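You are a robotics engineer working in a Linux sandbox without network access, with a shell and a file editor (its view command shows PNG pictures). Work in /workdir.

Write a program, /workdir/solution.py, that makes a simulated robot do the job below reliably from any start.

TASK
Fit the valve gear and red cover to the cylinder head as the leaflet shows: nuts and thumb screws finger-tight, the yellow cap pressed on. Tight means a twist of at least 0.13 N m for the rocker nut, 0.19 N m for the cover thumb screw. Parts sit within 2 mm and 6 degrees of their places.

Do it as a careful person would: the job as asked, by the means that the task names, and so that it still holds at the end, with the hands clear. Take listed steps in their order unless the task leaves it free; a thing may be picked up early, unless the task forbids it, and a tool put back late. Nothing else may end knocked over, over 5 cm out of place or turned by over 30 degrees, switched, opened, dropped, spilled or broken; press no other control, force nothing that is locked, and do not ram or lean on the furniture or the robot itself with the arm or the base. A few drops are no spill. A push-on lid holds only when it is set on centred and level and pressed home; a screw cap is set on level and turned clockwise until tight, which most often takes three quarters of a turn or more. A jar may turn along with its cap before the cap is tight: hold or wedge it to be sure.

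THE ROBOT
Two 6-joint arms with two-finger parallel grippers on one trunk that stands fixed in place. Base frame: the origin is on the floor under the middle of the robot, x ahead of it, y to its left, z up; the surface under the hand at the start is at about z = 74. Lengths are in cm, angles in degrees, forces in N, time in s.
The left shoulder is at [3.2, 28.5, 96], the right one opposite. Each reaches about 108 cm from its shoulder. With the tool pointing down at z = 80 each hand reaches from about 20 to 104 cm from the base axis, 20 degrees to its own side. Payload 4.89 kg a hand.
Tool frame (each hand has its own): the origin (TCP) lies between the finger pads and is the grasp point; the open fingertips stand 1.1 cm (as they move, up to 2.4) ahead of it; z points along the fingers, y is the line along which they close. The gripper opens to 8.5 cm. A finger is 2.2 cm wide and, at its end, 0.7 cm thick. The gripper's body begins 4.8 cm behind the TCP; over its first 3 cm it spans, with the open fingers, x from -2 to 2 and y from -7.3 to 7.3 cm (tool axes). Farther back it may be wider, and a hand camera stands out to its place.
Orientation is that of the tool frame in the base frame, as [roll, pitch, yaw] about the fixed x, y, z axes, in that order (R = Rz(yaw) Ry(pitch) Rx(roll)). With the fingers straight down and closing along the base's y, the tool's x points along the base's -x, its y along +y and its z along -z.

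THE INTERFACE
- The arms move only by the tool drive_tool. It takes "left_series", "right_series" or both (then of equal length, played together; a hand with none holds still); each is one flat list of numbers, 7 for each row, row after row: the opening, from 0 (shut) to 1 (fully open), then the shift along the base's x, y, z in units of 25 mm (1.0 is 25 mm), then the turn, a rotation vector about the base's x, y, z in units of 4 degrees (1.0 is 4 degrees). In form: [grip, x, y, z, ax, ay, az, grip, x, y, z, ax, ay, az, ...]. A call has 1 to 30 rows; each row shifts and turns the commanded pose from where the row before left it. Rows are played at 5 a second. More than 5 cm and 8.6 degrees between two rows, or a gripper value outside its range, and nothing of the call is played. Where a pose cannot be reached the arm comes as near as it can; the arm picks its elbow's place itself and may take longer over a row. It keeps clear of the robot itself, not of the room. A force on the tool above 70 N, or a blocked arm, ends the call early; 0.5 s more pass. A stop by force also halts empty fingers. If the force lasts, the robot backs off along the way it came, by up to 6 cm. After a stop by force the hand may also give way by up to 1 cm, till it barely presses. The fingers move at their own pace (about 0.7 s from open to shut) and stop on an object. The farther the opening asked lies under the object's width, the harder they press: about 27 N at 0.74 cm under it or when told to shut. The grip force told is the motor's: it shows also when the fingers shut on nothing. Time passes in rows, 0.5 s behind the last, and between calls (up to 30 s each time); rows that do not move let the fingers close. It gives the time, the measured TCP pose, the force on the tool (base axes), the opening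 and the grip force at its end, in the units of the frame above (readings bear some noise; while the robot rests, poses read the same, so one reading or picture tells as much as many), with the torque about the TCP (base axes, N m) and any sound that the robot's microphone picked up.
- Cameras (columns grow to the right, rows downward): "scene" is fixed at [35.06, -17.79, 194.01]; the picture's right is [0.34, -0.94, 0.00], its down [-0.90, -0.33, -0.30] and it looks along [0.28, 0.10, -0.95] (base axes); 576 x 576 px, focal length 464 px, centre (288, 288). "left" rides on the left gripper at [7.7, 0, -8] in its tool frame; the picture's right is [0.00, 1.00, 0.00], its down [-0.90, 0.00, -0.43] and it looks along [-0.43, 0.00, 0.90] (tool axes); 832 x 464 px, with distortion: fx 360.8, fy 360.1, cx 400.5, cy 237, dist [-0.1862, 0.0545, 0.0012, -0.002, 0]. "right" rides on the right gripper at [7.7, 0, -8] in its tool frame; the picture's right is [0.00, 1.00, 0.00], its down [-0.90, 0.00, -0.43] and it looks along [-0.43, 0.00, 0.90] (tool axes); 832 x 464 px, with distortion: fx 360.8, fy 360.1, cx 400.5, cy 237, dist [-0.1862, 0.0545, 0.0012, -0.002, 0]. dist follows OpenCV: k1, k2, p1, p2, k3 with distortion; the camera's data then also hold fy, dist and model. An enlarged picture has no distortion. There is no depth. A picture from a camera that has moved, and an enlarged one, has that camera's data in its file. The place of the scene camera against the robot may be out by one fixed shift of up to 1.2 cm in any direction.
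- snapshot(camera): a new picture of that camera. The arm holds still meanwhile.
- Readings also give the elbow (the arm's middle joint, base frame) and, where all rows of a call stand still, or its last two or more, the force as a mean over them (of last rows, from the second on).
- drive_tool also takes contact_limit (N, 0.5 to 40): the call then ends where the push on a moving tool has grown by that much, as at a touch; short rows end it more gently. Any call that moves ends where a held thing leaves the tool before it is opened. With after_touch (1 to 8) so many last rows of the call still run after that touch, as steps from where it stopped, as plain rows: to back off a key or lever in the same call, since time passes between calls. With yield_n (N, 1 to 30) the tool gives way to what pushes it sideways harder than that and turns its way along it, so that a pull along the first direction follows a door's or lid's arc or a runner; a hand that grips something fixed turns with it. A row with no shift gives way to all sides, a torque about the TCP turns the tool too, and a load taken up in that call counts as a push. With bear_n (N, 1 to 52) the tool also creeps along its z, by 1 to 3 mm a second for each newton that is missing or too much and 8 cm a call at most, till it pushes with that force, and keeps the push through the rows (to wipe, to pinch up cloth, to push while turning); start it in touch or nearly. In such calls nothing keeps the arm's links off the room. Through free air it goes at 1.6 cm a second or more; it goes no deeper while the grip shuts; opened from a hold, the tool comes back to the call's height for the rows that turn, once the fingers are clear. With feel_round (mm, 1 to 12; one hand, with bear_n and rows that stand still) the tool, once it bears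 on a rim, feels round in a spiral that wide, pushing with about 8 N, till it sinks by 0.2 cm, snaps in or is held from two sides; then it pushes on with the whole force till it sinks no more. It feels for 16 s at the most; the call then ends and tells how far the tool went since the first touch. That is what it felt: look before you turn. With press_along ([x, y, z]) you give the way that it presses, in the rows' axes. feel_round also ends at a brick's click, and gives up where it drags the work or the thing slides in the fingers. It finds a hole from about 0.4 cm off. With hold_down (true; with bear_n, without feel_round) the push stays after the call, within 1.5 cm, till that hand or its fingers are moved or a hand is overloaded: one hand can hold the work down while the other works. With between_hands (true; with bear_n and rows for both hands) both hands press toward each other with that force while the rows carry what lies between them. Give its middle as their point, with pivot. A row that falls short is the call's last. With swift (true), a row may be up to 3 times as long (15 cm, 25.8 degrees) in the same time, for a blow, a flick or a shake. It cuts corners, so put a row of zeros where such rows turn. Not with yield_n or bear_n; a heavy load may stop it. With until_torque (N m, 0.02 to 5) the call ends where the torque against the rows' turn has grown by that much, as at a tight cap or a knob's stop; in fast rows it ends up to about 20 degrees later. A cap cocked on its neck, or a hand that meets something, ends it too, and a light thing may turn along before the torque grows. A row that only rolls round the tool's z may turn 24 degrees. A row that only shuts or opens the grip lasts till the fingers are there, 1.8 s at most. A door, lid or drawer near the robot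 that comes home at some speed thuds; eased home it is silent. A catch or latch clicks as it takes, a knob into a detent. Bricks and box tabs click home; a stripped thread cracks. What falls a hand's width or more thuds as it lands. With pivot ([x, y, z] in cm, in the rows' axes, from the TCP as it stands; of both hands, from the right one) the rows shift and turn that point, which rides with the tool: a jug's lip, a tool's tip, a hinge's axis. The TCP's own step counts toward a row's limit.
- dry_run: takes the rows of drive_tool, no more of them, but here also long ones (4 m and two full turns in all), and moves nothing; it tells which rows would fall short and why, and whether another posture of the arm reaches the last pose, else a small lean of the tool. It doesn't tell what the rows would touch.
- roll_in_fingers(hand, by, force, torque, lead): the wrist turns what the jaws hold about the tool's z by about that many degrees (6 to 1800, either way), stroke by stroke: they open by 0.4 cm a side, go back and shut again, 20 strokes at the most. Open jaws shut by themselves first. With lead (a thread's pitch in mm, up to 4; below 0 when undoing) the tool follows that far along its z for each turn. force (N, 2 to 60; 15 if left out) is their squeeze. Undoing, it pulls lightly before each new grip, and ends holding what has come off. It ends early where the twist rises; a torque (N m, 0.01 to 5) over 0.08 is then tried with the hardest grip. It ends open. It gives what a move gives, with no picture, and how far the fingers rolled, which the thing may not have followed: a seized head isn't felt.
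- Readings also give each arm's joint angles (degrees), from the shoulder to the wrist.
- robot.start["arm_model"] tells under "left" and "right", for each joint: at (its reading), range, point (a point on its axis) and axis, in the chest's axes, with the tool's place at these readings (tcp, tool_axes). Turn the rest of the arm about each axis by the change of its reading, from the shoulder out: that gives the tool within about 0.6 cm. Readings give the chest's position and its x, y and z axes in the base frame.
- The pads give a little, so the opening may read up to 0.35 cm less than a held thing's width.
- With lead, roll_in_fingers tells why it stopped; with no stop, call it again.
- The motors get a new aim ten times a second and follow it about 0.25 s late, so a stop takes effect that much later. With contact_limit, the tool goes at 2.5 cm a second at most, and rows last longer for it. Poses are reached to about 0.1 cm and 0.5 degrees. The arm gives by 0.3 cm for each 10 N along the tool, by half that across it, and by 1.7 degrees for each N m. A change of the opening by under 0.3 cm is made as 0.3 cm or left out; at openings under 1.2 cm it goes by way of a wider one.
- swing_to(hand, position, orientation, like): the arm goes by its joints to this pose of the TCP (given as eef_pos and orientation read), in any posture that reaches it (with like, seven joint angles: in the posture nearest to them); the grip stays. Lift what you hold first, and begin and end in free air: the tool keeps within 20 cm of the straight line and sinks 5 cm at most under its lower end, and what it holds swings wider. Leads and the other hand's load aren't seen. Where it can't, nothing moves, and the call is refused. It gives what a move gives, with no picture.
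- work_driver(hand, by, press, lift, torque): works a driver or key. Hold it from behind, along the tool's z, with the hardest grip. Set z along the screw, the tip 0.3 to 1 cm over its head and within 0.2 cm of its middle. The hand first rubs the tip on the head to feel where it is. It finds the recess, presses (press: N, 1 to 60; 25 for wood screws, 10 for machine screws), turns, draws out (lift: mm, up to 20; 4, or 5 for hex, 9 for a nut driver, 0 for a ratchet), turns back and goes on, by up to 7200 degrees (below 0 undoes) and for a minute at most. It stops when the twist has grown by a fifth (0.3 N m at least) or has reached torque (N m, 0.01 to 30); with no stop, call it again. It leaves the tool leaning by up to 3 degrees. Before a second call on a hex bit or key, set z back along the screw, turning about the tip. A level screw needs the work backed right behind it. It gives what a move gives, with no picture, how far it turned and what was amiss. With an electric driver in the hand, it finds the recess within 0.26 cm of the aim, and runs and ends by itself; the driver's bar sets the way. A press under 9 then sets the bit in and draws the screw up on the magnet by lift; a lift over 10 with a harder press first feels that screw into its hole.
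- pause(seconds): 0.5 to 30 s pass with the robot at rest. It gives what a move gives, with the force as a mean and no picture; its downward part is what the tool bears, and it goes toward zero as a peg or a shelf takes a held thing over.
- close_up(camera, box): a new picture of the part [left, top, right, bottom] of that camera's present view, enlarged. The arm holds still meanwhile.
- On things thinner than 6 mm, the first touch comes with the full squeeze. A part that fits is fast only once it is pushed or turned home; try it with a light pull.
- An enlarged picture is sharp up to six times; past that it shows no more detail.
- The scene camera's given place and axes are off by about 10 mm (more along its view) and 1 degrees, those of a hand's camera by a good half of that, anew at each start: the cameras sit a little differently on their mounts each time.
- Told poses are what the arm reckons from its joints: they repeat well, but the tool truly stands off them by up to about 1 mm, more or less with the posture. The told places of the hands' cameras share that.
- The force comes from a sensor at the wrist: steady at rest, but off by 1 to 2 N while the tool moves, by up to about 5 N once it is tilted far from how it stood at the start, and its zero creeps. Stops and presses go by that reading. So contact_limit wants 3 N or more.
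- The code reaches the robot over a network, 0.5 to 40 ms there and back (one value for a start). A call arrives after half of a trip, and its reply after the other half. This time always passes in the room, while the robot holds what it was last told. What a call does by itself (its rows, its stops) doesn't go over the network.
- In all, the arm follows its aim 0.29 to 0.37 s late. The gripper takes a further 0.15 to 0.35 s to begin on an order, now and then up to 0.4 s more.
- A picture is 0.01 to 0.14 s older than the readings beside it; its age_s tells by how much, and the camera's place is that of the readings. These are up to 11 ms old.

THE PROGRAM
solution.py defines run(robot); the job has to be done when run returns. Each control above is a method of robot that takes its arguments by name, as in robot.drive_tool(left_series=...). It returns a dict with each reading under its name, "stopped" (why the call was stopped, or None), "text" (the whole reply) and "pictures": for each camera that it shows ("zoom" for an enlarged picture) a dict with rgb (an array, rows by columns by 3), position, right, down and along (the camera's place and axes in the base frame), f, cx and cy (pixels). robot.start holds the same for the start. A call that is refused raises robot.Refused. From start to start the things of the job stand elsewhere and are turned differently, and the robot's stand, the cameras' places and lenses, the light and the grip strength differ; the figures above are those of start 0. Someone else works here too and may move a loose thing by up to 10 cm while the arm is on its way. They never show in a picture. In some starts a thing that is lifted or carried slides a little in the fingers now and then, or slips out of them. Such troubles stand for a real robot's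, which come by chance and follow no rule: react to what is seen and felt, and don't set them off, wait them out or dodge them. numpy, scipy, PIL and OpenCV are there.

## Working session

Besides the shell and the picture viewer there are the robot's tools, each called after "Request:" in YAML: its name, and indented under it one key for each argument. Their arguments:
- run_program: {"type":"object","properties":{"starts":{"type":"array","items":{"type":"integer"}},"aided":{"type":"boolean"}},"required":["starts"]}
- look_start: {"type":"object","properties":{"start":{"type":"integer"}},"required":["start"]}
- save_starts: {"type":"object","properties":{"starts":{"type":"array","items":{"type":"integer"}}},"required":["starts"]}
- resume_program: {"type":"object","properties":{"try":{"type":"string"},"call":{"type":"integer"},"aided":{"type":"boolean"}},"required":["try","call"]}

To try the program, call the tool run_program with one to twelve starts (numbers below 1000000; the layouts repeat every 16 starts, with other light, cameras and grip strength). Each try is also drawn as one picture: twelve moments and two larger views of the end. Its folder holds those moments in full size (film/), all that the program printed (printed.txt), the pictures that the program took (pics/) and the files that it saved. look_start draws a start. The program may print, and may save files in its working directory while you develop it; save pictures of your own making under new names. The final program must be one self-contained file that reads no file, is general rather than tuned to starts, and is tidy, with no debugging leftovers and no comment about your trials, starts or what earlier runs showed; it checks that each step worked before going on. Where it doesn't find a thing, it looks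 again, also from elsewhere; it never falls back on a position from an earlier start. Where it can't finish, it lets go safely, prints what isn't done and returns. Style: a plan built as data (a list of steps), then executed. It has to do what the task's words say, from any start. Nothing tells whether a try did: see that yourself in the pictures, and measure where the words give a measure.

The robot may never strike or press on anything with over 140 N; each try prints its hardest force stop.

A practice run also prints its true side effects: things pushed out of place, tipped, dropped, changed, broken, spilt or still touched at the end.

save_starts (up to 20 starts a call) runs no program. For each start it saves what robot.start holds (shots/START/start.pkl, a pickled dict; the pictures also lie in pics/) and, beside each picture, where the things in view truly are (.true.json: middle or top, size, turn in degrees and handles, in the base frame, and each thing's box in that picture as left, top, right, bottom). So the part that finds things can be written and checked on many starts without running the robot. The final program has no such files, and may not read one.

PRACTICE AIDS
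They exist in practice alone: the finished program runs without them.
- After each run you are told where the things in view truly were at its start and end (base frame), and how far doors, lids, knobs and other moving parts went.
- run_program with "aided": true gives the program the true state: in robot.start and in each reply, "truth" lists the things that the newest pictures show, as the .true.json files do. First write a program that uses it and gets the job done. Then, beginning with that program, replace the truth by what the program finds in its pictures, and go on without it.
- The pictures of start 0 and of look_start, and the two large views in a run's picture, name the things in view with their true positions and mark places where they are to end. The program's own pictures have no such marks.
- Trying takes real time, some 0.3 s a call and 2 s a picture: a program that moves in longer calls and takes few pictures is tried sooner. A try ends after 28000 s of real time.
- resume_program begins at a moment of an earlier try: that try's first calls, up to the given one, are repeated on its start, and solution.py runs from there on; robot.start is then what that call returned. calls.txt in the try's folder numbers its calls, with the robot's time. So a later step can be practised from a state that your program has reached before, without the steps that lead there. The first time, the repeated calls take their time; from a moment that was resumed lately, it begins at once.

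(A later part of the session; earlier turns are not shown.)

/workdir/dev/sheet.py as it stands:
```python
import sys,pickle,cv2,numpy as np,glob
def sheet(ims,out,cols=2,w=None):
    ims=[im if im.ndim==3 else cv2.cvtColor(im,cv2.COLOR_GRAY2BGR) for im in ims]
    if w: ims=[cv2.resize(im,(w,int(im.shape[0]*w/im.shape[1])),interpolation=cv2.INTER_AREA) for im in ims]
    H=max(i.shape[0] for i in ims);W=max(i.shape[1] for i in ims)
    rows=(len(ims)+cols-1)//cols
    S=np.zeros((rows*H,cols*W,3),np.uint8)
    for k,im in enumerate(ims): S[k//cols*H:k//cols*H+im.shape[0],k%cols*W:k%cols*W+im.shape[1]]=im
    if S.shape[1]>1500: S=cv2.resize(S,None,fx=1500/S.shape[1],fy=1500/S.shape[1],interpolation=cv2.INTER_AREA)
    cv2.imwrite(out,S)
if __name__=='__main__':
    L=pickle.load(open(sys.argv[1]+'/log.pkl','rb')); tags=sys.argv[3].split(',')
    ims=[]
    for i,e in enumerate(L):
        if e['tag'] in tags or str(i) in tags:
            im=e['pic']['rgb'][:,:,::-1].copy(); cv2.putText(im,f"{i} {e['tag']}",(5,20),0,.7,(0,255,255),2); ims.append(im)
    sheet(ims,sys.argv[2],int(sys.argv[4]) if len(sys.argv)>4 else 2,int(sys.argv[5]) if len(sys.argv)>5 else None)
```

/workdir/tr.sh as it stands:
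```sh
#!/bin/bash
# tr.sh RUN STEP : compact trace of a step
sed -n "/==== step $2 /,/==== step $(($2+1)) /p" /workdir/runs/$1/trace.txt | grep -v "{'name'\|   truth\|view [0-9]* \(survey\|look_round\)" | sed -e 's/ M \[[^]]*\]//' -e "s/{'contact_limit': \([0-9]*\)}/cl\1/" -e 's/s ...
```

```bash
cd /workdir; cat src/30_vision*; sed -n '/^NUT = /,/^SCREW/p' src/20_shapes*; sed -n '/^class Thing/,/^def /p' src/*.py src/20_shapes* 2>/dev/null | head -90
```

```text
# ---------------------------------------------------------------- seeing
# Places and directions in a picture are complex numbers, column + i row.

class Photo:
    """The pixels of a picture, and the edges and colours in them."""

    def __init__(self, rgb, grain):
        self.rgb, self.grain = np.asarray(rgb), grain

    def level(self, pixels):
        """The picture shrunk by about so many pixels: the factor, its log colours, its edge directions."""
        return self.shrunk(2 ** (max(0, round(2 * np.log2(pixels))) / 2))

    @lru_cache(maxsize=10)
    def shrunk(self, shrink):
        small = cv2.resize(self.rgb, None, fx=1 / shrink, fy=1 / shrink, interpolation=cv2.INTER_AREA)
        logs = np.log(cv2.GaussianBlur(small.astype(np.float32), (0, 0), 0.7) + 25)
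        across, down = (cv2.Scharr(logs, -1, *order, scale=1 / 32) for order in ((1, 0), (0, 1)))
        xx, yy, xy = (cv2.GaussianBlur(cv2.transform(part, np.full((1, 3), 1 / 3)), (0, 0), 0.8)
                      for part in (across * across, down * down, across * down))
        return shrink, logs, (xx - yy + 2j * xy) / (xx + yy + 0.025 ** 2)

    def chroma(self):
        """Red and blue against green, as logarithms."""
        logs = np.log(cv2.GaussianBlur(self.rgb.astype(np.float32), (0, 0), self.grain) + 5)
        return logs[..., ::2] - logs[..., 1:2]

    @lru_cache(maxsize=24)
    def tints(self, mat):
        """The tint of each pixel, judged against the chroma of the mat."""
        red, blue = (self.chroma() - np.float32(mat)).transpose(2, 0, 1)
        kinds = [(red > 0.6) & (blue > -0.3), red - blue > 0.38, (blue > 0.35) | (red < -0.3), red + 0.5 * blue > 0.1]
        tints = np.select(kinds, [RED, WARM, OTHER, GREY], MAT).astype(np.uint8)
        green = cv2.GaussianBlur(self.rgb[..., 1], (0, 0), self.grain)
        tints[(tints == GREY) & (green < 0.7 * np.median(green))] |= DARK
        tints[(tints <= GREY) & (green > 205)] = GREY | WARM        # glaring steel or brass looks white
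        return tints

    def edge_offsets(self, places, normals, reach):
        """How far along each normal the best edge lies within reach pixels, and how clear it is."""
        shrink, logs, _ = self.level(reach / 5)
        steps = np.arange(-np.ceil(reach / shrink) - 1, np.ceil(reach / shrink) + 1.1, 0.5)
        probes = ((places + 0.5 + 0.5j) / shrink - 0.5 - 0.5j)[:, None] + steps * normals[:, None]
        profile = sum(cv2.remap(logs, strip.real.astype(np.float32), strip.imag.astype(np.float32),
                                cv2.INTER_LINEAR, borderMode=cv2.BORDER_REPLICATE)
                      for strip in (probes + 1j * side * normals[:, None] for side in (-2, 0, 2))) / 3
        slope = np.linalg.norm(np.diff(np.exp(profile / 2), axis=1), axis=2)
        slope, steps = slope[:, 1:] + slope[:, :-1], steps[1:-1]
        before, here, after = slope[:, :-2], slope[:, 1:-1], slope[:, 2:]
        merit = here * ((here >= before) & (here > after)) * np.exp(-(steps[1:-1] * shrink / reach) ** 2)
        best = np.arange(len(places)), merit.argmax(1)
        vertex = 0.25 * (before - after)[best] / np.minimum((before - 2 * here + after)[best], -1e-6)
        return (steps[1:-1][best[1]] + np.clip(vertex, -0.5, 0.5)) * shrink, np.clip(merit[best] / 0.5, 0, 1) ** 2


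class View:
    """An undistorted picture from a hand's camera, of the whole bench or close."""

    def __init__(self, picture, arm, close):
        self.arm, self.close, self.photo = arm, close, Photo(picture["rgb"], max(1, picture["f"] / 800))
        self.f, self.centre = picture["f"], complex(picture["cx"], picture["cy"])
        axes = Rotation.from_matrix(np.c_[picture["right"], picture["down"], picture["along"]])
        self.tool = Pose(arm.pose.p, axes.as_matrix() @ CAMERA.R.T)
        self.depths = np.zeros(np.array(self.photo.rgb.shape[:2]) // 2, np.float32)      # only what is nearer counts
        self.depths[2:-2, 2:-2] = np.inf
        self.hide(Thing(fingers(round(arm.opening, 1)), self.tool), 0.08)

    def hide(self, thing, margin):
        """Leave a thing, and all that is behind it, out of account."""
        rows, columns = self.depths.shape
        for corners, normals, offsets in thing.moved(self.camera.inverse() @ thing.pose).solids:
            if corners[:, 2].max() > 1:
                around = (corners[:, None] + margin * BALL).reshape(-1, 3)
                places = (self.f * around[:, :2] / np.maximum(around[:, 2:], 0.1) + (self.centre.real, self.centre.imag)) / 2
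                (left, top), (right, bottom) = np.clip([places.min(0), places.max(0) + 2], 0, (columns, rows)).astype(int)
                pixels = 2 * (np.arange(left, right) + 1j * np.arange(top, bottom)[:, None]) + 0.5 + 0.5j - self.centre
                rays = np.dstack([pixels.real / self.f, pixels.imag / self.f, np.ones(pixels.shape)])
                patch = self.depths[top:bottom, left:right]
                np.minimum(patch, entry(np.zeros(3), rays, normals, offsets - margin), out=patch)

    def without(self, things, margin=0.25):
        view = copy(self)
        view.depths = self.depths.copy()
        for thing in things:
            view.hide(thing, margin)
        return view

    @property
    def camera(self):
        return self.tool @ self.arm.mount

    def project(self, points):
        """Where points lie in the picture, and whether they show there."""
        x, y, depth = np.moveaxis(self.camera.inverse() @ points, -1, 0)
        places = self.f * (x + 1j * y) / np.maximum(depth, 1) + self.centre
        return places, (depth > 1) & (depth < lookup(self.depths, places / 2))

    def trace(self, edges, axes, origins, camera=None):
        """Places, normals and weights (0 if hidden) of a shape's edges, a row for each origin; and px per cm."""
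        camera = (camera or self.camera).inverse()
        edges = edges.astype(np.float32)
        points, tangents, face, wall = (edges[:, k:k + 3] @ (camera.R @ axes).T.astype(np.float32) for k in (0, 3, 6, 9))
        origins = (camera @ origins).astype(np.float32)
        x, y, depth = (origins[:, k, None] + points[:, k] for k in range(3))
        depth = np.maximum(depth, 1)
        rays = (x + 1j * y) / depth
        along = tangents[:, 0] + 1j * tangents[:, 1] - rays * tangents[:, 2]
        length = np.abs(along) + 1e-9
        normals = along / length * np.exp(1j * (edges[:, 13] - np.pi / 2)).astype(np.complex64)
        scale = np.float32(self.f) / depth
        places = np.float32(self.f) * rays + np.complex64(self.centre) + edges[:, 12] * scale * normals
        facing = np.minimum(*(origins @ normal.T + (points * normal).sum(1) for normal in (face, wall))) < -0.15 * depth
        facing |= edges[:, 12] > 0
        return places, normals, length * (facing & (length > 0.15) & (depth < lookup(self.depths, places / 2))), scale

    def mat_chroma(self):
        """The commonest colour on the bench in front of the robot."""
        places, shown = self.project(grid(span(45, 80, 0.5), span(-35, 35, 0.5), [TABLE]))
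        counts, *bins = np.histogram2d(*lookup(self.photo.chroma(), places[shown]).T, bins=[np.arange(-0.6, 0.6, 0.01)] * 2)
        peak = np.unravel_index(cv2.GaussianBlur(counts, (0, 0), 3).argmax(), counts.shape)
        return tuple(axis[index] + 0.005 for axis, index in zip(bins, peak))

    def tints(self, points):
        """The tint that shows at each point; 0 where it is hidden."""
        places, shown = self.project(points)
        return lookup(self.photo.tints(self.arm.mat), places) * shown


def lookup(image, places):
    rows = np.clip(places.imag + 0.5, 0, image.shape[0] - 1).astype(np.int32)
    columns = np.clip(places.real + 0.5, 0, image.shape[1] - 1).astype(np.int32)
    return image[rows, columns]


def match(views, shape, turns, spots, blur):
    """How well a shape agrees with the views, for each turn with its mark at each spot.

    Gives the agreement of the edges and that of the worst matched tint, both from 0 to 1.
    The tints count only from afar, and for the shape's usual rest.
    """
    edges = np.zeros((3, len(turns), len(spots)), np.float32)
    tints = np.zeros((len(shape.tints), 2, len(turns), len(spots)), np.int16)
    for view in views:
        shown = np.any([view.project(spots + 0.6 * shape.radius * side)[1] for side in (0 * X, X, Y, Z, -X, -Y)], 0)
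        if not shown.any():
            continue
        depth = np.median((view.camera.inverse() @ spots[shown])[:, 2])
        shrink, _, directions = view.photo.level(blur * view.f / max(depth, 1) / 1.2)
        for chunk, (k, axes) in product(np.array_split(np.flatnonzero(shown), 1 + shown.sum() // 1500), enumerate(turns)):
            origins = spots[chunk] - shape.mark * axes[:, 2]
            places, normals, weights, _ = view.trace(shape.edges, axes, origins)
            found = lookup(directions, (places + 0.5 + 0.5j) / shrink - 0.5 - 0.5j)
            edges[:, k, chunk] += ((found * normals.conj() ** 2).real * weights).sum(1), weights.sum(1), (weights > 0).sum(1)
            usual = abs(angle_between(axes[:, 2], Z) - shape.rests[0]) < 5
            for sums, (tint, probes) in zip(tints, shape.tints.items() if usual and not view.close else ()):
                seen = view.tints(origins[:, None] + probes @ axes.T)
                sums[:, k, chunk] += (seen & tint > 0).sum(1), (seen > 0).sum(1)
    expected = 0.3 * len(shape.edges) * max(1, 0.8 * sum(view.close for view in views))
    return edges[0] / (edges[1] + 1e-9) * np.minimum(1, edges[2] / expected), ((tints[:, 0] + np.float32(0.1)) / (tints[:, 1] + np.float32(0.1))).min(0)


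def refine(views, thing, spread, reaches, frame=np.eye(3), mount_spread=(0,) * 6):
    """Fit a thing to the edges in the views; reaches (cm) are the searches from coarse to fine.

    The spread (3 shifts and 3 turns about its mark, in the axes of the frame) says how far it
    may lie from its present pose. With a mount_spread the camera's mount is fitted too, and kept.
    """
    spread = np.r_[spread, mount_spread]
    free, state = np.flatnonzero(spread), np.zeros(12)

    def placed(values):
        return thing.pose.turned(turn(frame @ values[3:6]), thing.point).shifted(frame @ values[:3])

    def traced(values):
        pose, remount = placed(values), Pose(values[6:9], turn(values[9:]))
        return [[part[0] for part in view.trace(thing.shape.edges, pose.R, pose.p[None], view.camera @ remount)]
                for view in views]

    for reach in reaches:
        here, nudged = traced(state), [traced(state + 0.02 * np.eye(12)[k]) for k in free]
        slopes, offsets, weights, widths = [], [], [], []
        for index, (view, (places, normals, lengths, scale)) in enumerate(zip(views, here)):
            if not (visible := lengths > 0).any():
                continue
            places, normals, scale = places[visible], normals[visible], scale[visible]
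            pixels = max(reach * scale.mean(), 2.0)
            offset, weight = view.photo.edge_offsets(places, normals, pixels)
            moves = np.array([other[index][0][visible] - places for other in nudged]) / 0.02
            slopes.append(((moves * normals.conj()).real / scale).T)
            offsets.append(offset / scale)
            weights.append(weight / (0.025 ** 2 + (0.6 / scale) ** 2) / np.sqrt(len(places)))
            widths.append(pixels / scale)
        if not slopes:
            break
        slopes, offsets, weights, widths = map(np.concatenate, (slopes, offsets, weights, widths))
        change = np.zeros(len(free))
        for share in (1, 0.5, 0.33, 0.33):
            trust = weights / (1 + ((offsets - slopes @ change) / (share * widths)) ** 2) ** 2
            change = np.linalg.solve(slopes.T @ (slopes * trust[:, None]) + np.diag(spread[free] ** -2.0),
                                     slopes.T @ (trust * offsets) - state[free] / spread[free] ** 2)
        state[free] += change
    views[0].arm.mount @= Pose(state[6:9], turn(state[9:]))
    return thing.moved(placed(state))


def sketch(shape, count):
    """The shape with at most so many edge samples."""
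    return replace(shape, edges=shape.edges[np.unique(np.linspace(0, len(shape.edges) - 1, count).astype(int))])


def yaw_step(shape, step):
    """The turn that moves the shape's ends by about one step."""
    return min(15, np.degrees(1.3 * step / shape.radius))


def best_poses(views, shape, turns, spots, step, most):
    """The best few matches among the turns and spots, well apart from each other."""
    edges, tints = match(views, sketch(shape, 90), turns, spots, 0.6 * step)
    scores = edges * (0.3 + 0.7 * tints)
    best, found = scores.max(0), []
    for _ in range(most):
        index = best.argmax()
        axes = turns[scores[:, index].argmax()]
        found.append(Thing(shape, Pose(spots[index] - shape.mark * axes[:, 2], axes), best[index]))
        best[np.linalg.norm(spots - spots[index], axis=1) < 3.5 * step] = -1
    return found


def tint_share(views, tint, points):
    """The share of the views of each point that show this tint there; nan where there is none."""
    seen = np.array([view.tints(points) for view in views])
    with np.errstate(invalid="ignore"):
        return (seen & tint > 0).sum(0) / (seen > 0).sum(0)


def tinted(views, shape, area, step):
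    """Those points of an area of the table over which the views show the first tint of a shape."""
    xs, ys = (span(*ends, step) for ends in area)
    points = grid(xs, ys, [TABLE])
    shares = tint_share(views, next(iter(shape.tints)), points + (shape.lying(shape.rests[0])[0].point[2] - TABLE) * Z)
    return points[gaussian_filter(np.nan_to_num(shares).reshape(len(xs), len(ys)), 1.8).ravel() > 0.27]


def search(views, shape, tilt, points, step, most, obstacles=Obstacles([])):
    """The best few matches for a shape that lies with this tilt, its mark over one of these points of a floor."""
    samples, limit = shape.lying(tilt), min(shape.swing, 180 if tilt % 180 else shape.symmetry / 2)
    turns = [turn(yaw * Z) @ sample.pose.R for sample in samples for yaw in span(-limit, limit, yaw_step(shape, step))]
    spots = points + (samples[0].point[2] - TABLE) * Z
    spots = spots[obstacles.gaps(spots) > 0]
    return best_poses(views, shape, turns, spots, step, most) if len(spots) else []


def scan(views, thing, step, width, yaws, most, heights=(0,)):
    """The best few matches on a grid round a thing, up to so many steps away in place and in yaw."""
    limit = thing.shape.symmetry / 2 if abs(thing.pose.axis[2]) > 0.99 else 180
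    angles = yaw_step(thing.shape, step) * np.arange(-yaws, yaws + 1)
    turns = [turn(angle * Z) @ thing.pose.R for angle in angles if abs(angle) <= limit]
    offsets = step * np.arange(-width, width + 1)
    return best_poses(views, thing.shape, turns, thing.point + grid(offsets, offsets, heights), step, most)


def home_in(views, thing, step, finest, width=3, heights=(0,)):
    """Better a match on ever finer grids around it."""
    while step >= finest:
        thing = scan(views, thing, step, width, 2, 1, heights)[0]
        step, width, heights = step / 2, 3, np.divide(heights, 2)
    return thing


def fit_mount(views, head):
    """Fit the camera's mount and the head's pose to where each view by itself puts the head."""
    arm, marks, sightings = views[0].arm, box((-6, 6), (-12, 12), (0, 3)), []
    for view in views:
        own = home_in([view], head, 0.4, 0.2, 10, (-1.2, 0, 1.2))
        own = refine([view], own, (1, 1, 1, 2, 2, 2), (0.4, 0.3, 0.2, 0.1))
        if judge([view], own)[0] > 0.4:
            sightings.append((view, view.project(own.pose @ marks)[0]))
    if len(sightings) < 5:
        return False

    def misfit(values):
        arm.mount = CAMERA @ Pose(values[:3], turn(values[3:6]))
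        head.pose = Pose(values[6:9], turn(values[9] * Z))
        errors = [(view.project(head.pose @ marks)[0] - places) * 250 / view.f for view, places in sightings]
        return np.r_[np.concatenate(errors).view(float), values[:6]]

    misfit(least_squares(misfit, np.r_[np.zeros(6), head.pose.p, head.pose.yaw], loss="soft_l1").x)
    head.pose = refine(views, head, (1, 1, 1, 0, 0, 2), (0.2, 0.1, 0.06, 0.04, 0.04), mount_spread=(1,) * 6).pose
    return np.median([judge([view], head)[0] for view in views]) > 0.55


def judge(views, thing, blur=0.05):
    """How well a thing's edges and tints agree with the views."""
    return [part[0, 0] for part in match(views, thing.shape, [thing.pose.R], thing.point[None], blur)]


NUT = Shape(
    "nut",
    edges=np.vstack([rib(corner, span(0.2, 1.2, 0.25), turn(60 * k * Z) @ X, turn(60 * (k + 1) * Z) @ X)
                     for k, corner in enumerate(hexagon(0.85))] + [rows for face in (1, -1) for rows in (
        polygon(hexagon(0.85), 0.7 + 0.6 * face, face, wall=True), polygon(hexagon(0.767), 0.7 + 0.7 * face, face))]
        + [circle(0.427, 1.4, count=36), circle(0.55, 0, face=-1, count=24), circle(0.427, 0.12, face=-1, count=12)]),
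    solids=[np.array([[*corner, z] for corner in hexagon(0.85) for z in (0, 1.4)])],
    tints={GREY | RED: circle(0.62, 1.4, count=12)[:, :3]},         # it mirrors the cover
    mark=0.8, rests=(0, 90, 180), symmetry=60, fair=0.72,
    pinches=(*(Pinch(0.8, 1.7, 0.55, around(skew, 60), skew=skew) for skew in (0, 15, -15)),
             Pinch(0.7, 1.9, 0.55, around(30, 60)), Pinch(0.7, 1.4, 0.55, (Z, -Z)), Pinch(0.7, 2.2, 0.55, ASLANT)))

COVER = Shape(
    "cover",
    edges=np.vstack(
        [circle(1.55, 9.8, count=28), circle(1.28, 9.8, count=28), polygon(rectangle(5.68, 11.1), 7.05, spacing=0.9)]
        + [rows for y in BOSSES for rows in (
            circle(0.94, 7.5, (0, y), count=14), circle(0.586, 7.5, (0, y), count=14), circle(0.32, 7.18, (0, y), count=10))]
        + [line((side * x + rim, -8, 7.37), (side * x + rim, 8, 7.37), count=12)
           for side, x, rim in product((-1, 1), (2.8, 3.6, 4.4), (-0.135, 0.135))]),
    solids=[box((-5.8, 5.8), (-11.2, 11.2), (0, 7.4)), drum(1.65, (0, 9.8))],
    tints={RED: grid((-2, 2, -5.1, 5.1), span(-9, 9, 3), [7.3])},
    mark=8.7, symmetry=180, pinches=(Pinch(8.7, 3.3, 1.1),))

SCREW = Shape(
class Thing:
    shape: Shape
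    pose: Pose
    score: float = 0.0
    seat: Pose = None                   # its place on the head, once it is fitted
    strayed: int = 0                    # how often it has turned out to lie a little elsewhere

    @property
    def point(self):
        return self.pose @ (self.shape.mark * Z)

    @property
    def corners(self):
        return self.pose @ np.vstack(self.shape.solids)

    @property
    def skin(self):
        """Points all over the boxes round its pieces."""
        return self.pose @ skin([np.c_[solid.min(0), solid.max(0)] for solid in self.shape.solids], 1.0)

    @property
    def solids(self):
        """The corners of each convex piece, and the normals and offsets of its faces."""
        for corners, planes in zip(self.shape.solids, self.shape.planes):
            normals = planes[:, :3] @ self.pose.R.T
            yield self.pose @ corners, normals, planes[:, 3] - normals @ self.pose.p

    @property
    def middle(self):
        return (self.corners.min(0) + self.corners.max(0)) / 2

    @property
    def tilt(self):
        return angle_between(self.pose.axis, Z)

    @property
    def rest(self):
        """The nearest tilt with which it could lie by itself."""
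        return min(self.shape.rests, key=lambda rest: abs(rest - self.tilt))

    @property
    def usual(self):
        """Whether it lies in its usual way."""
        return abs(self.tilt - self.shape.rests[0]) < 5

    @property
    def propped(self):
        return np.abs(self.corners - self.toppled().corners).max() > 0.35

    def moved(self, pose):
        return replace(self, pose=pose)

    def grounded(self, floor=TABLE):
        return self.moved(self.pose.raised(floor - self.corners[:, 2].min()))

    def toppled(self):
        """The thing as it lies once it has dropped into its nearest rest."""
        tipping = turn((self.rest - self.tilt) * unit(np.cross(Z, self.pose.axis) + 1e-12))
        return self.moved(self.pose.turned(tipping, self.point)).grounded()


STATIONS = (-7.2, -2.4, 2.4, 7.2)       # along the head, whose frame lies in the middle of its deck
BOSSES = (-9.6, 9.6)
HOLE_X, STUD_X, VALVE_X = -2.8, -0.4, 3.2
DECK, STUD_TOP, BOSS_TOP = 5.8, 5.84, 1.21

HEAD = Shape(
    "cylinder head",
    edges=np.vstack(
        [rows for y in STATIONS for rows in (
            circle(0.635, 0, (HOLE_X, y)), circle(0.428, -0.19, (HOLE_X, y), count=14),
            circle(0.34, STUD_TOP, (STUD_X, y), count=14),
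            circle(1.255, 2.165, (VALVE_X, y), count=32), circle(0.313, 2.67, (VALVE_X, y), count=10))]
        + [rows for y in BOSSES for rows in (
            circle(0.805, BOSS_TOP, (0, y)), circle(0.683, BOSS_TOP, (0, y)), circle(0.307, 0.81, (0, y), count=10))]
        + [polygon(rectangle(6.4, 12), 0, spacing=0.55)]),
    solids=[box((-6.5, 6.5), (-12.1, 12.1), (-DECK, 0)), box((-6, 6), (-13.4, 13.4), (-DECK, -0.3)),
            box((-7, -6), (-10.2, 10.2), (-3.6, -2.2)), box((-4.5, 4.5), (-15.3, 15.3), (-DECK, -4.6))]
    + [solid for y in STATIONS for solid in (
        drum(0.4, (0, STUD_TOP), (STUD_X, y)), drum(0.95, (0, 2.5), (STUD_X, y)), drum(1.3, (0, 2.7), (VALVE_X, y)))]
    + [drum(0.8, (0, BOSS_TOP), (0, y)) for y in BOSSES],
    tints={GREY: grid((-6, -3, 0, 3, 6), span(-11.5, 11.5, 3), [0])}, swing=45)

LEAFLET = Shape(
    "leaflet",
    edges=np.vstack([line((0, -21, 0.2), (0, 21, 0.2), count=60)]
                    + [line((0, y, 0.2), (9, y, 15.8), count=20) for y in (-21, 21)]),
    solids=[np.vstack([box((-0.2, 30), (-21, 21), [0]), box([15], (-21, 21), [26.4])])],
    tints={GREY: grid([0.35], span(-20, 20, 2), [0.8]), MAT: grid([-1.5], span(-20, 20, 2), [0])}, swing=45)
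```

```bash
cd /workdir/dev; export OMP_NUM_THREADS=1; python v.py 034_start129 129 130 131 c3; cp ../view/a.png ../view/b.png; python v.py 034_start127 304 305 306 307 390 327 c3; cd ..; ./tr.sh 034_start129 14 | head -22
```

```text
==== step 14 nut call 454
455 r 1 [0. 0. 0.] -> [61.59,-10.39,92.74] [179.9,-0.5,-169.6] F [-0.3,0.4,0.7] w 2.64 
456 r 19 [ 10. -19.2 0. ] -> [71.64,-29.64,92.76] [179.9,0.2,-93.1] F [0.1,0.0,0.9] w 2.64 
457 r 11 [-0.1 0.1 -8.1] cl10 -> [71.55,-29.56,84.62] [179.9,0.2,-93.1] F [-0.3,0.0,0.6] w 2.64 
 view 129 sight
 fit nut [ 71.52 -29.59 74. ] yaw -2.5 axis [0. 0. 1.] moved [ 0.02 -0.02 0. ] edges 0.82
459 r 13 [ 0. 0. -5.5] cl8 -> [71.57,-29.55,79.17] [179.9,0.2,-92.6] F [0.1,-0.6,0.1] w 2.64 
 view 130 sight
 fit nut [ 71.54 -29.58 74. ] yaw -2.5 axis [0. 0. 1.] moved [0.02 0.01 0. ] edges 0.72
461 r 9 [ 0. 0. -2.6] cl5 -> [71.6,-29.55,76.61] [179.9,0.2,-92.6] F [0.9,0.4,1.0] w 2.64 
462 r 1 [0. 0. 0.] -> [71.6,-29.55,76.61] [179.9,0.2,-92.6] F [0.6,0.0,1.0] w 2.64 
 view 131 sight
 fit nut [ 71.18 -29.94 74. ] yaw -29.4 axis [0. 0. 1.] moved [0. 0. 0.] edges 0.00
464 r 6 [0. 0. 6.] -> [71.56,-29.55,82.55] [179.9,0.2,-92.6] F [0.6,-0.5,-0.3] w 2.64 
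465 r 6 [ 0. 0. 16.5] -> [71.57,-29.52,99.03] [179.9,0.2,-92.6] F [0.3,0.1,-0.4] w 2.64 
466 r 27 [-25.7 23.1 0.1] -> [45.8,-6.48,98.98] [179.9,-5.0,160.2] F [-0.1,0.3,-0.2] w 2.64 
467 r 1 [0. 0. 0.] -> [45.8,-6.49,98.98] [179.9,-5.0,160.2] F [0.0,0.0,-0.3] w 8.48 
469 r 17 [ 0.4 -26. 0.1] -> [46.26,-32.47,99.16] [179.8,-4.7,-160.0] F [-0.3,0.7,-0.6] w 8.48 
471 r 10 [ 19.8 -10.5 0. ] -> [66.1,-42.97,99.17] [-179.9,-10.1,-139.9] F [-0.2,1.3,0.4] w 8.48 
472 r 3 [-0.1 0. -0.2] -> [65.98,-42.99,98.96] [-179.9,-10.1,-139.9] F [0.0,1.2,0.5] w 8.48 
474 r 22 [-2.2 22.9 0. ] -> [63.78,-20.1,99.0] [179.9,-15.2,120.1] F [-0.1,-0.5,0.1] w 8.48 
475 r 3 [ 0. 0.1 -0.3] -> [63.75,-19.99,98.66] [179.9,-15.2,120.1] F [-0.5,-0.4,1.0] w 8.48 
```

View /workdir/view/b.png

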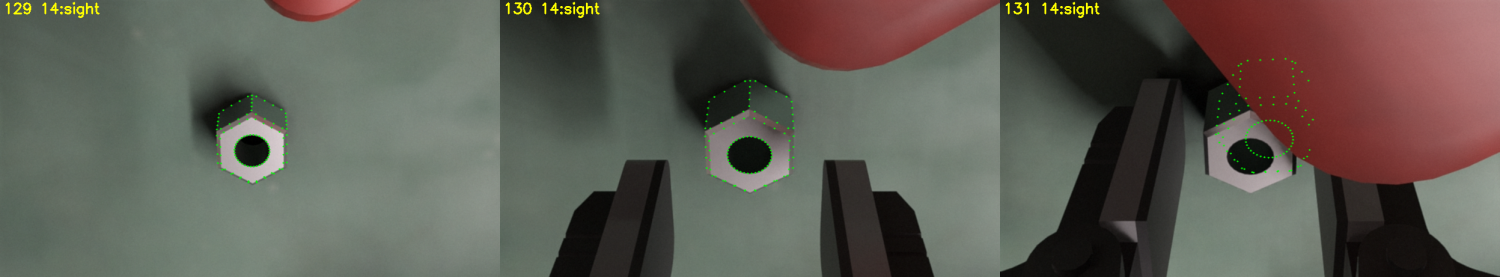

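View /workdir/view/a.png

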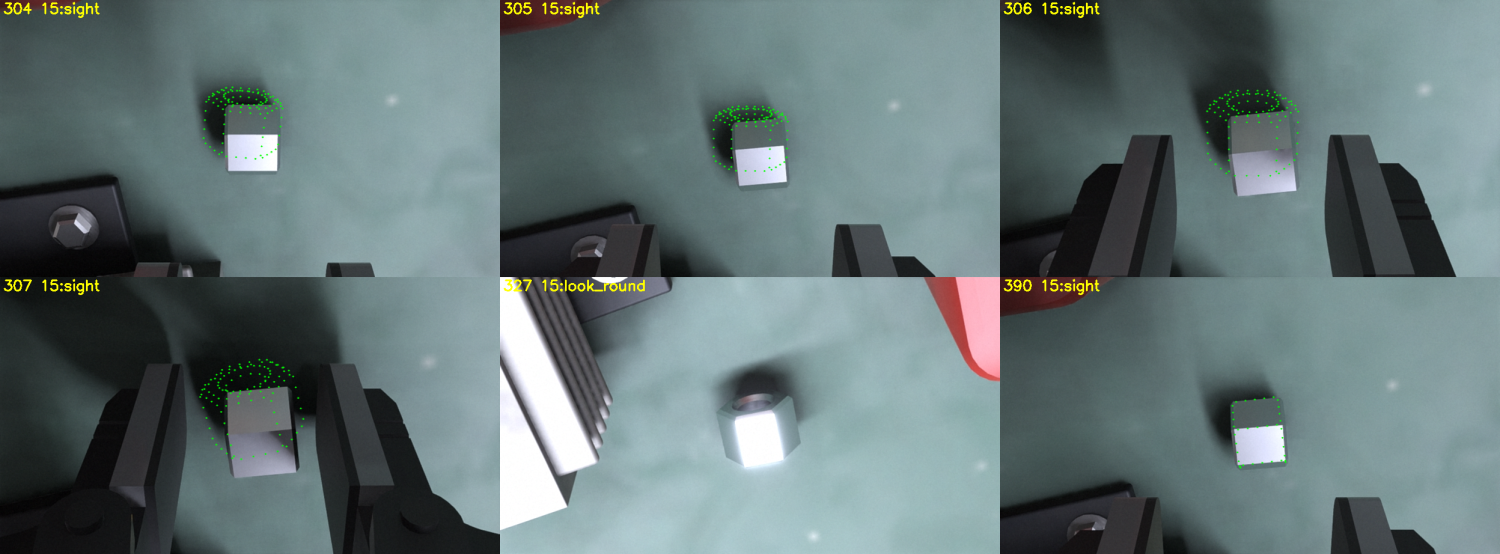

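```bash
cd /workdir; cat src/40_arm*; cat dev/sw3.py; cat dev/off.py | head -60; sed -n '/^SCREW = /,/^CAP/p' src/20_shapes*; grep -n "ROD_TIP" -A3 src/20_shapes*; grep -n "def round_rim" -A8 src/20_shapes*
```

```text
# ---------------------------------------------------------------- the arms

CAMERA = Pose((7.7, 0, -8), turn(-25.5 * Y) @ turn(90 * Z))     # as mounted, in the tool frame
PICTURE = np.array([832, 464])
FULL_OPENING = 8.5


class Arm:
    """One arm with its gripper and its camera."""

    TOOL, WRIST, OFFSET, REACH = 24.2, 10.0, 13.4, 81.3

    def __init__(self, robot, side):
        self.robot, self.side = robot, side
        self.sign = 1 if side == "left" else -1
        chest = Pose(robot.start["chest position"], np.array(robot.start["chest axes"]).T)
        self.shoulder = chest @ robot.start["arm_model"][side]["point"][0]
        self.mount = CAMERA
        self.mat = None                 # the mat's colour in this camera
        self.heard = ""                 # the sounds picked up during its moves
        self.read(robot.start, retake=True)
        self.asked = min(self.opening, FULL_OPENING)
        self.load = None                # what the hand holds, placed in the tool frame
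        self.pinch = None               # where it holds that
        self.balked = []                # poses that it would not take, to keep clear of the robot itself

    @property
    def held(self):
        """The load, placed in the base frame."""
        return self.load.moved(self.pose @ self.load.pose)

    def read(self, reply, retake=False):
        """Note the readings of a reply; retake if the call has chosen its own last pose."""
        turned = Rotation.from_euler("xyz", reply[self.side + "_orientation"], degrees=True)
        self.pose = Pose(reply[self.side + "_eef_pos"], turned.as_matrix())
        self.opening = reply[self.side + "_grip_width"]
        self.stopped = reply["stopped"] or ""
        self.heard += reply["text"].partition("heard:")[2].partition("\n")[0]
        retake = retake or np.linalg.norm(turn_vector(self.pose.R @ self.aim.R.T)) > 0.6
        self.aim = self.pose if retake else Pose(self.pose.p, self.aim.R)

    # ---- kinematics

    def wrist(self, p, axis):
        """The centres of the three wrist joints, from the tool back, for a TCP and a tool axis."""
        last = p - self.TOOL * axis
        x, y, _ = last - self.shoulder
        heading = np.arctan2(y, x) + self.sign * np.arcsin(min(1, self.OFFSET / np.hypot(x, y)))
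        across = np.array([-np.sin(heading), np.cos(heading), 0])
        middle = last - self.WRIST * unit(np.cross(axis, across))
        return last, middle, middle + self.sign * self.OFFSET * across

    def roll(self, pose):
        """The angle of the last joint."""
        last, middle, _ = self.wrist(pose.p, pose.axis)
        x, y, _ = (last - middle) @ pose.R
        return np.degrees(np.arctan2(-y, -x))

    def cocking(self, pose):
        """How far the tool points back across the wrist, from -1 to 1."""
        _, middle, first = self.wrist(pose.p, pose.axis)
        return unit(first - middle) @ pose.axis

    def rolled(self, p, axis, roll):
        """The pose with this TCP, tool axis and angle of the last joint."""
        last, middle, _ = self.wrist(p, axis)
        x = turn(-roll * axis) @ unit(middle - last)
        return Pose(p, np.c_[x, np.cross(axis, x), axis])

    def folded(self, pose, first):
        """Whether the hand comes close to the forearm. The arm would swing into another posture there."""
        reach = first - self.shoulder
        bend = np.sqrt(max(0, self.REACH ** 2 - reach @ reach)) * unit(Z - unit(reach) * unit(reach)[2])
        forearm, offsets = (bend - reach) / 2, pose @ HAND_SKIN - first
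        shares = np.clip(offsets @ forearm / (forearm @ forearm), 0, 1)
        return np.linalg.norm(offsets - shares[:, None] * forearm, axis=1).min() < 8

    def slack(self, pose):
        """How much farther the arm could stretch; below 0 if it cannot or should not take this pose."""
        first = self.wrist(pose.p, pose.axis)[2]
        if abs(self.roll(pose)) > 170 or not -0.92 < self.cocking(pose) < 0.76 or self.folded(pose, first):
            return -1.0
        stretch = np.linalg.norm(first - self.shoulder)
        return min(self.REACH - stretch, stretch - 20)

    def at_ease(self, pose):
        """Whether the wrist is not cocked far back, and the arm does not reach far across the trunk."""
        x, y, _ = self.wrist(pose.p, pose.axis)[2] - self.shoulder
        return self.cocking(pose) < 0.5 and -self.sign * y < 1.3 * x

    def body(self, pose, skin_points):
        """Points all over the gripper and the wrist."""
        return np.vstack([pose @ skin_points] + [joint + 7 * BALL for joint in self.wrist(pose.p, pose.axis)])

    def between(self, a, b, step):
        """Poses along the straight way from a to b that keep the last joint within its range."""
        rolls = np.array([self.roll(a), self.roll(b)])
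        swing = np.hypot(rolls[1] - rolls[0], angle_between(a.axis, b.axis))
        swing = max(swing, np.linalg.norm(turn_vector(b.R @ a.R.T)))
        distance = np.linalg.norm(b.p - a.p)
        count = max(1, int(np.ceil(max(distance / step, (swing + min(swing, 1.5 * distance)) / 7.5))))
        shares = np.arange(1, count + 1) / count
        if swing < 1:
            return [Pose(a.p + share * (b.p - a.p), b.R) for share in shares]
        return [self.rolled(a.p + share * (b.p - a.p), unit(a.axis + share * (b.axis - a.axis)),
                            rolls @ (1 - share, share)) for share in shares]

    # ---- motion

    def drive(self, poses, **options):
        """Go through the poses, one a row. Tells whether the arm got to the end."""
        for first in range(0, len(poses), 30):
            rows, before = [], self.aim if first == 0 else poses[first - 1]
            for pose in poses[first:first + 30]:
                rows += [self.asked / FULL_OPENING, *(pose.p - before.p) / 2.5, *turn_vector(pose.R @ before.R.T) / 4]
                before = pose
            reply = self.robot.drive_tool(**{self.side + "_series": [float(value) for value in rows]}, **options)
            self.aim = before
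            self.read(reply, retake=bool(reply["stopped"]) or "bear_n" in options)
            if self.load and (self.opening < 0.55 * self.pinch.width or "left the tool" in self.stopped):
                dropped, self.load = self.load, None
                raise Trouble(f"the {dropped.shape.name} slipped out of the {self.side} hand")
            if self.stopped:
                return False
        return True

    def move(self, goal, step=4.0, rest=0, **options):
        """Go straight to a pose, step cm a row, and stand still there for some rows."""
        goal = Pose(self.aim.p + np.round(goal.p - self.aim.p, 1), goal.R)
        return self.drive(self.between(self.aim, goal, step) + [goal] * rest, **options)

    def go(self, goal, step=4.0, rest=2, **options):
        """Move through free air."""
        if not self.move(goal, step, rest, **options) or np.linalg.norm(self.pose.p - goal.p) > 1:
            self.balked += [] if self.stopped else [goal]
            raise Trouble(f"the {self.side} arm did not get through ({self.stopped or 'out of reach'})")

    def trim(self, goal):
        """Take out what is left of the hand's distance from a pose."""
        for _ in range(3):
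            if np.abs(goal.p - self.pose.p)[:2].max() > 0.06 or np.linalg.norm(turn_vector(goal.R @ self.aim.R.T)) > 0.4:
                self.go(goal, 1.0)

    def feel_down(self, height, step=0.2):
        """Lower the TCP toward a height; tells whether the hand or its load touched something."""
        return not self.move(self.aim.raised(height - self.aim.p[2]), step, contact_limit=5)

    def bear(self, force, seconds, **options):
        """Press straight down, and ease off again."""
        self.drive([self.aim] * round(5 * seconds), bear_n=force, press_along=[0.0, 0.0, -1.0], **options)
        if not self.stopped:
            self.move(self.aim.raised(0.6 + 0.04 * force), 0.4, rest=3)

    def set_opening(self, opening):
        self.asked = float(np.clip(opening, 0, FULL_OPENING))
        self.drive([self.aim])

    def close_on(self, pinch):
        """Shut the fingers, and open them again if they have not met something of the right width."""
        self.pinch = pinch
        self.set_opening(0)
        found = abs(self.opening - pinch.width) < 0.35
        if not found:
            self.set_opening(max(self.opening + 0.9, pinch.opening))
        return found

    def roll_by(self, angle, **options):
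        """Turn what is between the fingers, stroke by stroke. Gives how far they rolled."""
        reply = self.robot.roll_in_fingers(hand=self.side, by=angle, **options)
        self.read(reply, retake=True)
        self.asked = self.opening
        return reply["fingers rolled"]

    # ---- camera

    def aimed(self, point, distance, axes):
        """The pose with these tool axes from which the camera sees the point, clear of the fingers."""
        sight = (Pose(R=axes) @ self.mount) @ (distance * unit(Z - 0.15 * Y))
        return Pose(point - sight, axes)

    def look(self, point=None, size=None):
        """A picture of so many cm around a point, or of all that the camera sees above the fingers."""
        corners = np.array([90, 0, 710, 346])
        if point is not None:
            x, y, depth = (self.pose @ self.mount).inverse() @ point
            square = (x * x + y * y) / depth ** 2
            centre = 360.5 * np.array([x, y]) / depth * (1 - 0.186 * square + 0.0545 * square ** 2) + (400.5, 237)
            half = PICTURE / 2 * np.clip(360.5 * size / depth / PICTURE[1], 1 / 6, 1)
            centre = np.clip(centre, half, PICTURE - half)
            corners = np.r_[centre - half, centre + half]
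        reply = self.robot.close_up(camera=self.side, box=[float(value) for value in corners])
        return View(reply["pictures"]["zoom"], self, close=point is not None)

    def look_at(self, thing, margin=1.5):
        return self.look(thing.middle, np.linalg.norm(np.ptp(thing.corners, axis=0)) + 2 * margin)


from sw2 import *
np.set_printoptions(precision=1,suppress=True,linewidth=250)
def model(rt=.24,rs=.26,z0=0,r0=.17,z1=1.37,rk=1.375):
    return np.vstack([round_rim(rt, span(0.2, 1.3, 0.14)), round_rim(rs, span(1.7, 7.2, 0.42)),
                     round_rim(rk, span(8.2, 9.05, 0.12)), circle(1.15, 9.33, wall=True, count=22)]
                    + [circle(radius, z, face=-1, wall=True, count=count)
                       for radius, z, count in ((r0, z0, 14), (0.22, z1, 6), (0.78, 7.48, 16), (1.37, 8.05, 22))])
C=sorted(cases,key=lambda c:round(lean(c[3].pose)/4))
print(np.array([lean(c[3].pose) for c in C]))
for k in eval(sys.argv[1]):
    SCREW.edges=model(**k); out=[]
    for run,i,v,arm,prior,*_ in C:
        arm.load=prior; arm.look_at=lambda *a:v; sight_load(arm); out.append(turn_vector(arm.load.pose.R@prior.pose.R.T)[1])
    print(k,np.array(out),np.median(out),flush=True)
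import os,sys,glob,pickle,json,time,types
sys.path.insert(0,'/workdir/dev')
exec(''.join(open(f).read() for f in sorted(glob.glob('/workdir/src/[0-9]*.py'))))
from sheet import sheet
np.set_printoptions(precision=2,suppress=True,linewidth=200)
class Fake:
    def __init__(s,n): s.start=pickle.load(open(f'/workdir/shots/{n}/start.pkl','rb'))
def start_views(n):
    r=Fake(n); out=[]
    for side in('left','right'):
        A=Arm(r,side); p=dict(r.start['pictures'][side])
        K=np.array([[p['f'],0,p['cx']],[0,p['fy'],p['cy']],[0,0,1]]); K2=np.array([[400,0,416],[0,400,280],[0,0,1.]])
        p['rgb']=cv2.undistort(p['rgb'],K,np.array(p['dist']),None,K2); p.update(f=400,cx=416,cy=280); out.append(View(p,A,False)); A.mat=out[-1].mat_chroma()
    return out
def records(run):
    with open(f'/workdir/runs/{run}/log.pkl','rb') as f:
        while True:
            try: yield pickle.load(f)
            except EOFError: return
def run_views(run,tags=None,idx=None):
    r=Fake(0); arms={s:Arm(r,s) for s in('left','right')}; out=[]
    for i,e in enumerate(records(run)):
        if (tags is None or any(e['tag'].startswith(t) for t in tags)) and (idx is None or i in idx):
            A=arms[e['side']]; A.pose=Pose(e['p'],e['R']); A.opening=e['opening']; A.mount=Pose(*e['mount']); A.mat=e["mat"] if e["mat"] is None else tuple(e["mat"])
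            v=View(dict(e['pic'],rgb=cv2.imdecode(e['png'],1)),A,e.get('close',not e['tag'].endswith(('survey','find_head')))); v.tag=e['tag']; v.index=i; out.append(v)
    return out
def truth(n):
    seen={}
    for k in (n%16,n%16+16):
      for c in('scene','left','right'):
        for t in json.load(open(f'/workdir/shots/{k}/pics/000_{c}.true.json'))['things']: seen[(t['name'],tuple(t['centre']))]=t
    return list(seen.values())
def show(view,things=(),k=1,mask=False,label=None):
    im=cv2.resize(view.photo.rgb[:,:,::-1],None,fx=k,fy=k,interpolation=cv2.INTER_CUBIC)
    if mask: im[cv2.resize(np.minimum(view.depths,999),im.shape[1::-1])<900,0]=200
    for t in things:
        u,n,v,_=view.trace(t.shape.edges,t.pose.R,t.pose.p[None])
        for q in u[v>0]: cv2.circle(im,(int(((q.real+.5)*k-.5)*16),int(((q.imag+.5)*k-.5)*16)),14,(0,255,0),-1,cv2.LINE_AA,4)
    cv2.putText(im,label or f"{getattr(view,'index','')} {getattr(view,'tag','')}",(5,22),0,.8,(0,255,255),2)
    return im
SCREW = Shape(
    "thumb screw",
    edges=np.vstack([round_rim(0.24, span(0.2, 1.3, 0.14)), round_rim(0.26, span(1.7, 7.2, 0.42)),
                     round_rim(1.375, span(8.2, 9.05, 0.12)), circle(1.15, 9.33, wall=True, count=22)]
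                    + [circle(radius, z, face=-1, wall=True, count=count)
                       for radius, z, count in ((0.22, 0.17, 14), (0.22, 1.45, 6), (0.78, 7.48, 16), (1.37, 8.05, 22))]),
    solids=[np.vstack([drum(1.38, (8.05, 9.35), sides=12), drum(0.8, [7.5], sides=12)])]
    + [drum(0.25, (1.9 * k, 1.9 * k + 1.9)) for k in range(4)],
    tints={DARK: circle(0.6, 8.7, count=8)[:, :3], MAT: grid([0], (-1, 1), span(-0.5, 5.5, 1))},
    mark=8.7, rests=(81.9, 180), leans=(93, 104, *range(70, 10, -6)), symmetry=0, fair=0.55, tinge=0.15,
    pinches=(Pinch(8.7, 2.7, 1.2), Pinch(5.3, 0.55, 0.7), Pinch(8.42, 1.85, 1.2, (Z, -Z), past=-0.4)))

CAP = Shape(
248:ROD_TIP = replace(PUSHROD, edges=np.vstack([round_rim(0.4, span(0.5, 1.5, 0.25)), round_rim(0.4, [0.4], span(187, 353, 10))]))
249-
250-ROCKER = Shape(
251-    "rocker",
47:def round_rim(radius, heights, bearings=(0, 180), at=(0, 0)):
48-    """The outline of an upright round body: both sides of a barrel, or a ball's end."""
49-    return np.array([[*at, z, *Z, *X, *-X, radius, np.radians(bearing)] for z in heights for bearing in bearings])
50-
51-
52-def rib(at, heights, face, wall):
53-    """An upright edge between two faces."""
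54-    return np.array([[*at, z, *Z, *face, *wall, 0, 0] for z in heights])
55-
```

```bash
cd /workdir; cat src/70_planning*
```

```text
# ---------------------------------------------------------------- choosing how to hold and place a thing

LOOK = 8.0          # the height over a grasp from which a thing is first looked at
HOVER = 0.3         # allows for the fingers' sweep as they open over the mat


def grasps(thing, fitting):
    """Ways to pinch a thing as it lies that keep the fingertips off its support: pinch, tool pose and drawback.

    For fitting, a thing is held by its first pinch, as near to the middle of the pads as may be,
    with its foot in sight of the camera.
    """
    corners, pinches = thing.corners, thing.shape.pinches
    floor = max(TABLE, corners[:, 2].min())
    for pinch in pinches[:1] if fitting else pinches:
        point, drawback = thing.pose @ pinch.point, (pinch is not pinches[0]) + abs(pinch.skew) / 25
        for closing in pinch.closings @ thing.pose.R.T:
            room = min(pinch.drop, point[2] - floor - 0.15 - (pinch.width / 2 + 1.1) * abs(closing[2]))
            for tilt in range(-48, 49, 8) if abs(closing[2]) < 0.6 else ():
                axis = turn(tilt * closing) @ unit(closing * closing[2] - Z)
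                across = np.cross(closing, axis)
                depths = {aside: min(pinch.drop, (room - (1.1 - aside) * abs(across[2])) / -axis[2])
                          for aside in (0, 0.35, 0.7, 0.9, -0.7)}       # toward the lower corner of the pads
                best = next((aside for aside in depths if depths[aside] > 0.5 * pinch.drop), 0.9)
                for aside in [best] if fitting else {best, 0, 0.7, -0.7}:
                    back = finger_reach(pinch.width) - min(depths[aside], pinch.past)
                    tool = Pose(point + np.copysign(1, across[2]) * aside * across - back * axis, np.c_[across, closing, axis])
                    in_hand = (tool.inverse() @ corners).min(0)
                    if depths[aside] > 0.15 and in_hand[2] > -4.3 and not (fitting and (tool.inverse() @ thing.pose.p)[0] < -1.5):
                        yield pinch, tool, drawback + (aside != best)


def spins(shape, pose, step=15):
    """The poses in which a shape looks the same as in this one."""
    return [pose @ Pose(R=turn(angle * Z)) for angle in range(0, 360, shape.symmetry or step)]


def hovering(shape, poses):
    return [goal.raised(HOVER) for pose in poses for goal in spins(shape, pose, 30)]


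def lean(tool):
    return angle_between(tool.axis, -Z)


def off_table(tool, opening):
    heights = gripper_skin(opening) @ tool.R[2] + tool.p[2] - TABLE
    return heights.min() > 0.05 and heights[-len(HAND_SKIN):].min() > 0.9


def strain(arm, tool):
    """How awkward a pose is for an arm; infinite if it cannot get there from above."""
    slack = min(arm.slack(tool), arm.slack(tool.raised(LOOK)))
    if slack < 0.7 or any(np.hypot(*(pose.p - tool.p)[:2]) < 12 and np.linalg.norm(turn_vector(pose.R @ tool.R.T)) < 25
                          for pose in arm.balked):
        return np.inf
    return (max(0, 1 - slack / 4) + (lean(tool) / 30) ** 2 + (tool.R[2, 1] / 0.25) ** 2 + (arm.roll(tool) / 130) ** 2
            + max(0, -arm.sign * tool.p[1] / 25) ** 2)


def crowding(arm, tool, opening, obstacles):
    """How near the hand comes to other things; infinite if it would touch them."""
    body = arm.body(tool, gripper_skin(opening))
    hand = body[len(gripper_skin(opening)) - len(HAND_SKIN):]
    gap = min(obstacles.gaps(body, 1.5).min(), obstacles.gaps(hand, 2.0).min() - 0.5, hand[:, 2].min() - TABLE - 0.8)
    return np.inf if gap < 0.1 or body[:, 2].min() < TABLE + 0.05 else 1.5 * (1 - gap / 1.5) ** 2


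def best_placing(arm, load, pinch, goals, steepest, obstacles, bound=np.inf):
    """The cost and the goal that suit a load best; the goal is None if none costs under bound."""
    tools, best = [(goal @ load.inverse(), goal) for goal in goals if -goal.R[2] @ load.R[2] > np.cos(np.radians(steepest))], None
    options = [(strain(arm, tool), tool, goal) for tool, goal in tools if off_table(tool, pinch.opening)]
    for cost, tool, goal in sorted(options, key=lambda option: option[0]):
        if cost >= bound:
            break
        cost += crowding(arm, tool, pinch.opening, obstacles)
        if cost < bound:
            bound, best = cost, goal
    return bound, best


@dataclass
class Way:
    """A way to pick up a thing."""
    arm: Arm
    thing: Thing
    pinch: Pinch
    tool: Pose

    @property
    def load(self):
        """How the thing will sit in the closed fingers."""
        return self.tool.inverse() @ self.thing.pose @ Pose(R=turn(self.pinch.skew * Z))


def best_way(arms, thing, goals, steepest, obstacles, fitting):
    """The easiest way to take a thing so that it can be set down at one of the goals, or None."""
    ups, options = np.reshape([goal.R[2] for goal in goals], (-1, 3)), []
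    for (pinch, tool, drawback), arm in product(grasps(thing, fitting), arms):
        way = Way(arm, thing, pinch, tool)
        if (np.any(-ups @ way.load.R[2] > np.cos(np.radians(steepest))) and off_table(tool, pinch.opening)
                and (arm.at_ease(tool) or not fitting)):
            options.append((strain(arm, tool) + drawback, way))
    bound, best = np.inf, None
    for cost, way in sorted(options, key=lambda option: option[0]):
        if cost >= bound:
            break
        cost += crowding(way.arm, way.tool, way.pinch.opening, obstacles)
        if cost < bound:
            eyes = [(way.tool.raised(height) @ way.arm.mount).p for height in (LOOK, 2)]
            cost += sum(2.0 for eye in eyes if not obstacles.in_sight(thing.point, eye))
            placing, goal = best_placing(way.arm, way.load, way.pinch, goals, steepest, obstacles, bound - cost)
            if goal:
                bound, best = cost + placing, way
    return best


def release_tilts(thing):
    """The tilts with which a thing may be let go, the best first; it drops the last bit into a rest."""
    rests = thing.shape.rests[:thing.shape.rests.index(thing.rest) + 1]
    return [rest + short * np.sign(thing.tilt - rest)
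            for rest in rests for short in (0, 22) if short <= abs(thing.tilt - rest)]


def free_poses(bench, thing, tilt):
    """Poses with this tilt in which a thing can be left on a roomy patch of the mat, within easy reach."""
    spots, obstacles = grid(span(40, 70, 2), span(-44, 44, 2), [TABLE]), bench.obstacles(thing)
    room = np.minimum(obstacles.gaps(spots, 16), bench.inside(spots))
    distance = np.linalg.norm(spots - thing.point, axis=1)
    merit = np.minimum(room, 8 + 0.5 * thing.shape.radius) - 0.02 * distance - 3 * (distance < 10)
    poses = []
    for _ in range(3):
        spot = spots[merit.argmax()]
        merit[np.linalg.norm(spots - spot, axis=1) < 8] = -np.inf
        for sample, yaw in product(thing.shape.lying(tilt), range(0, 360, 30)):
            left = sample.moved(sample.pose.turned(turn(yaw * Z), sample.middle).shifted((spot - sample.middle) * (1, 1, 0)))
            if min(obstacles.gaps(left.skin).min(), bench.inside(left.corners).min()) > 1:
                poses.append(left.pose)
    return poses
```

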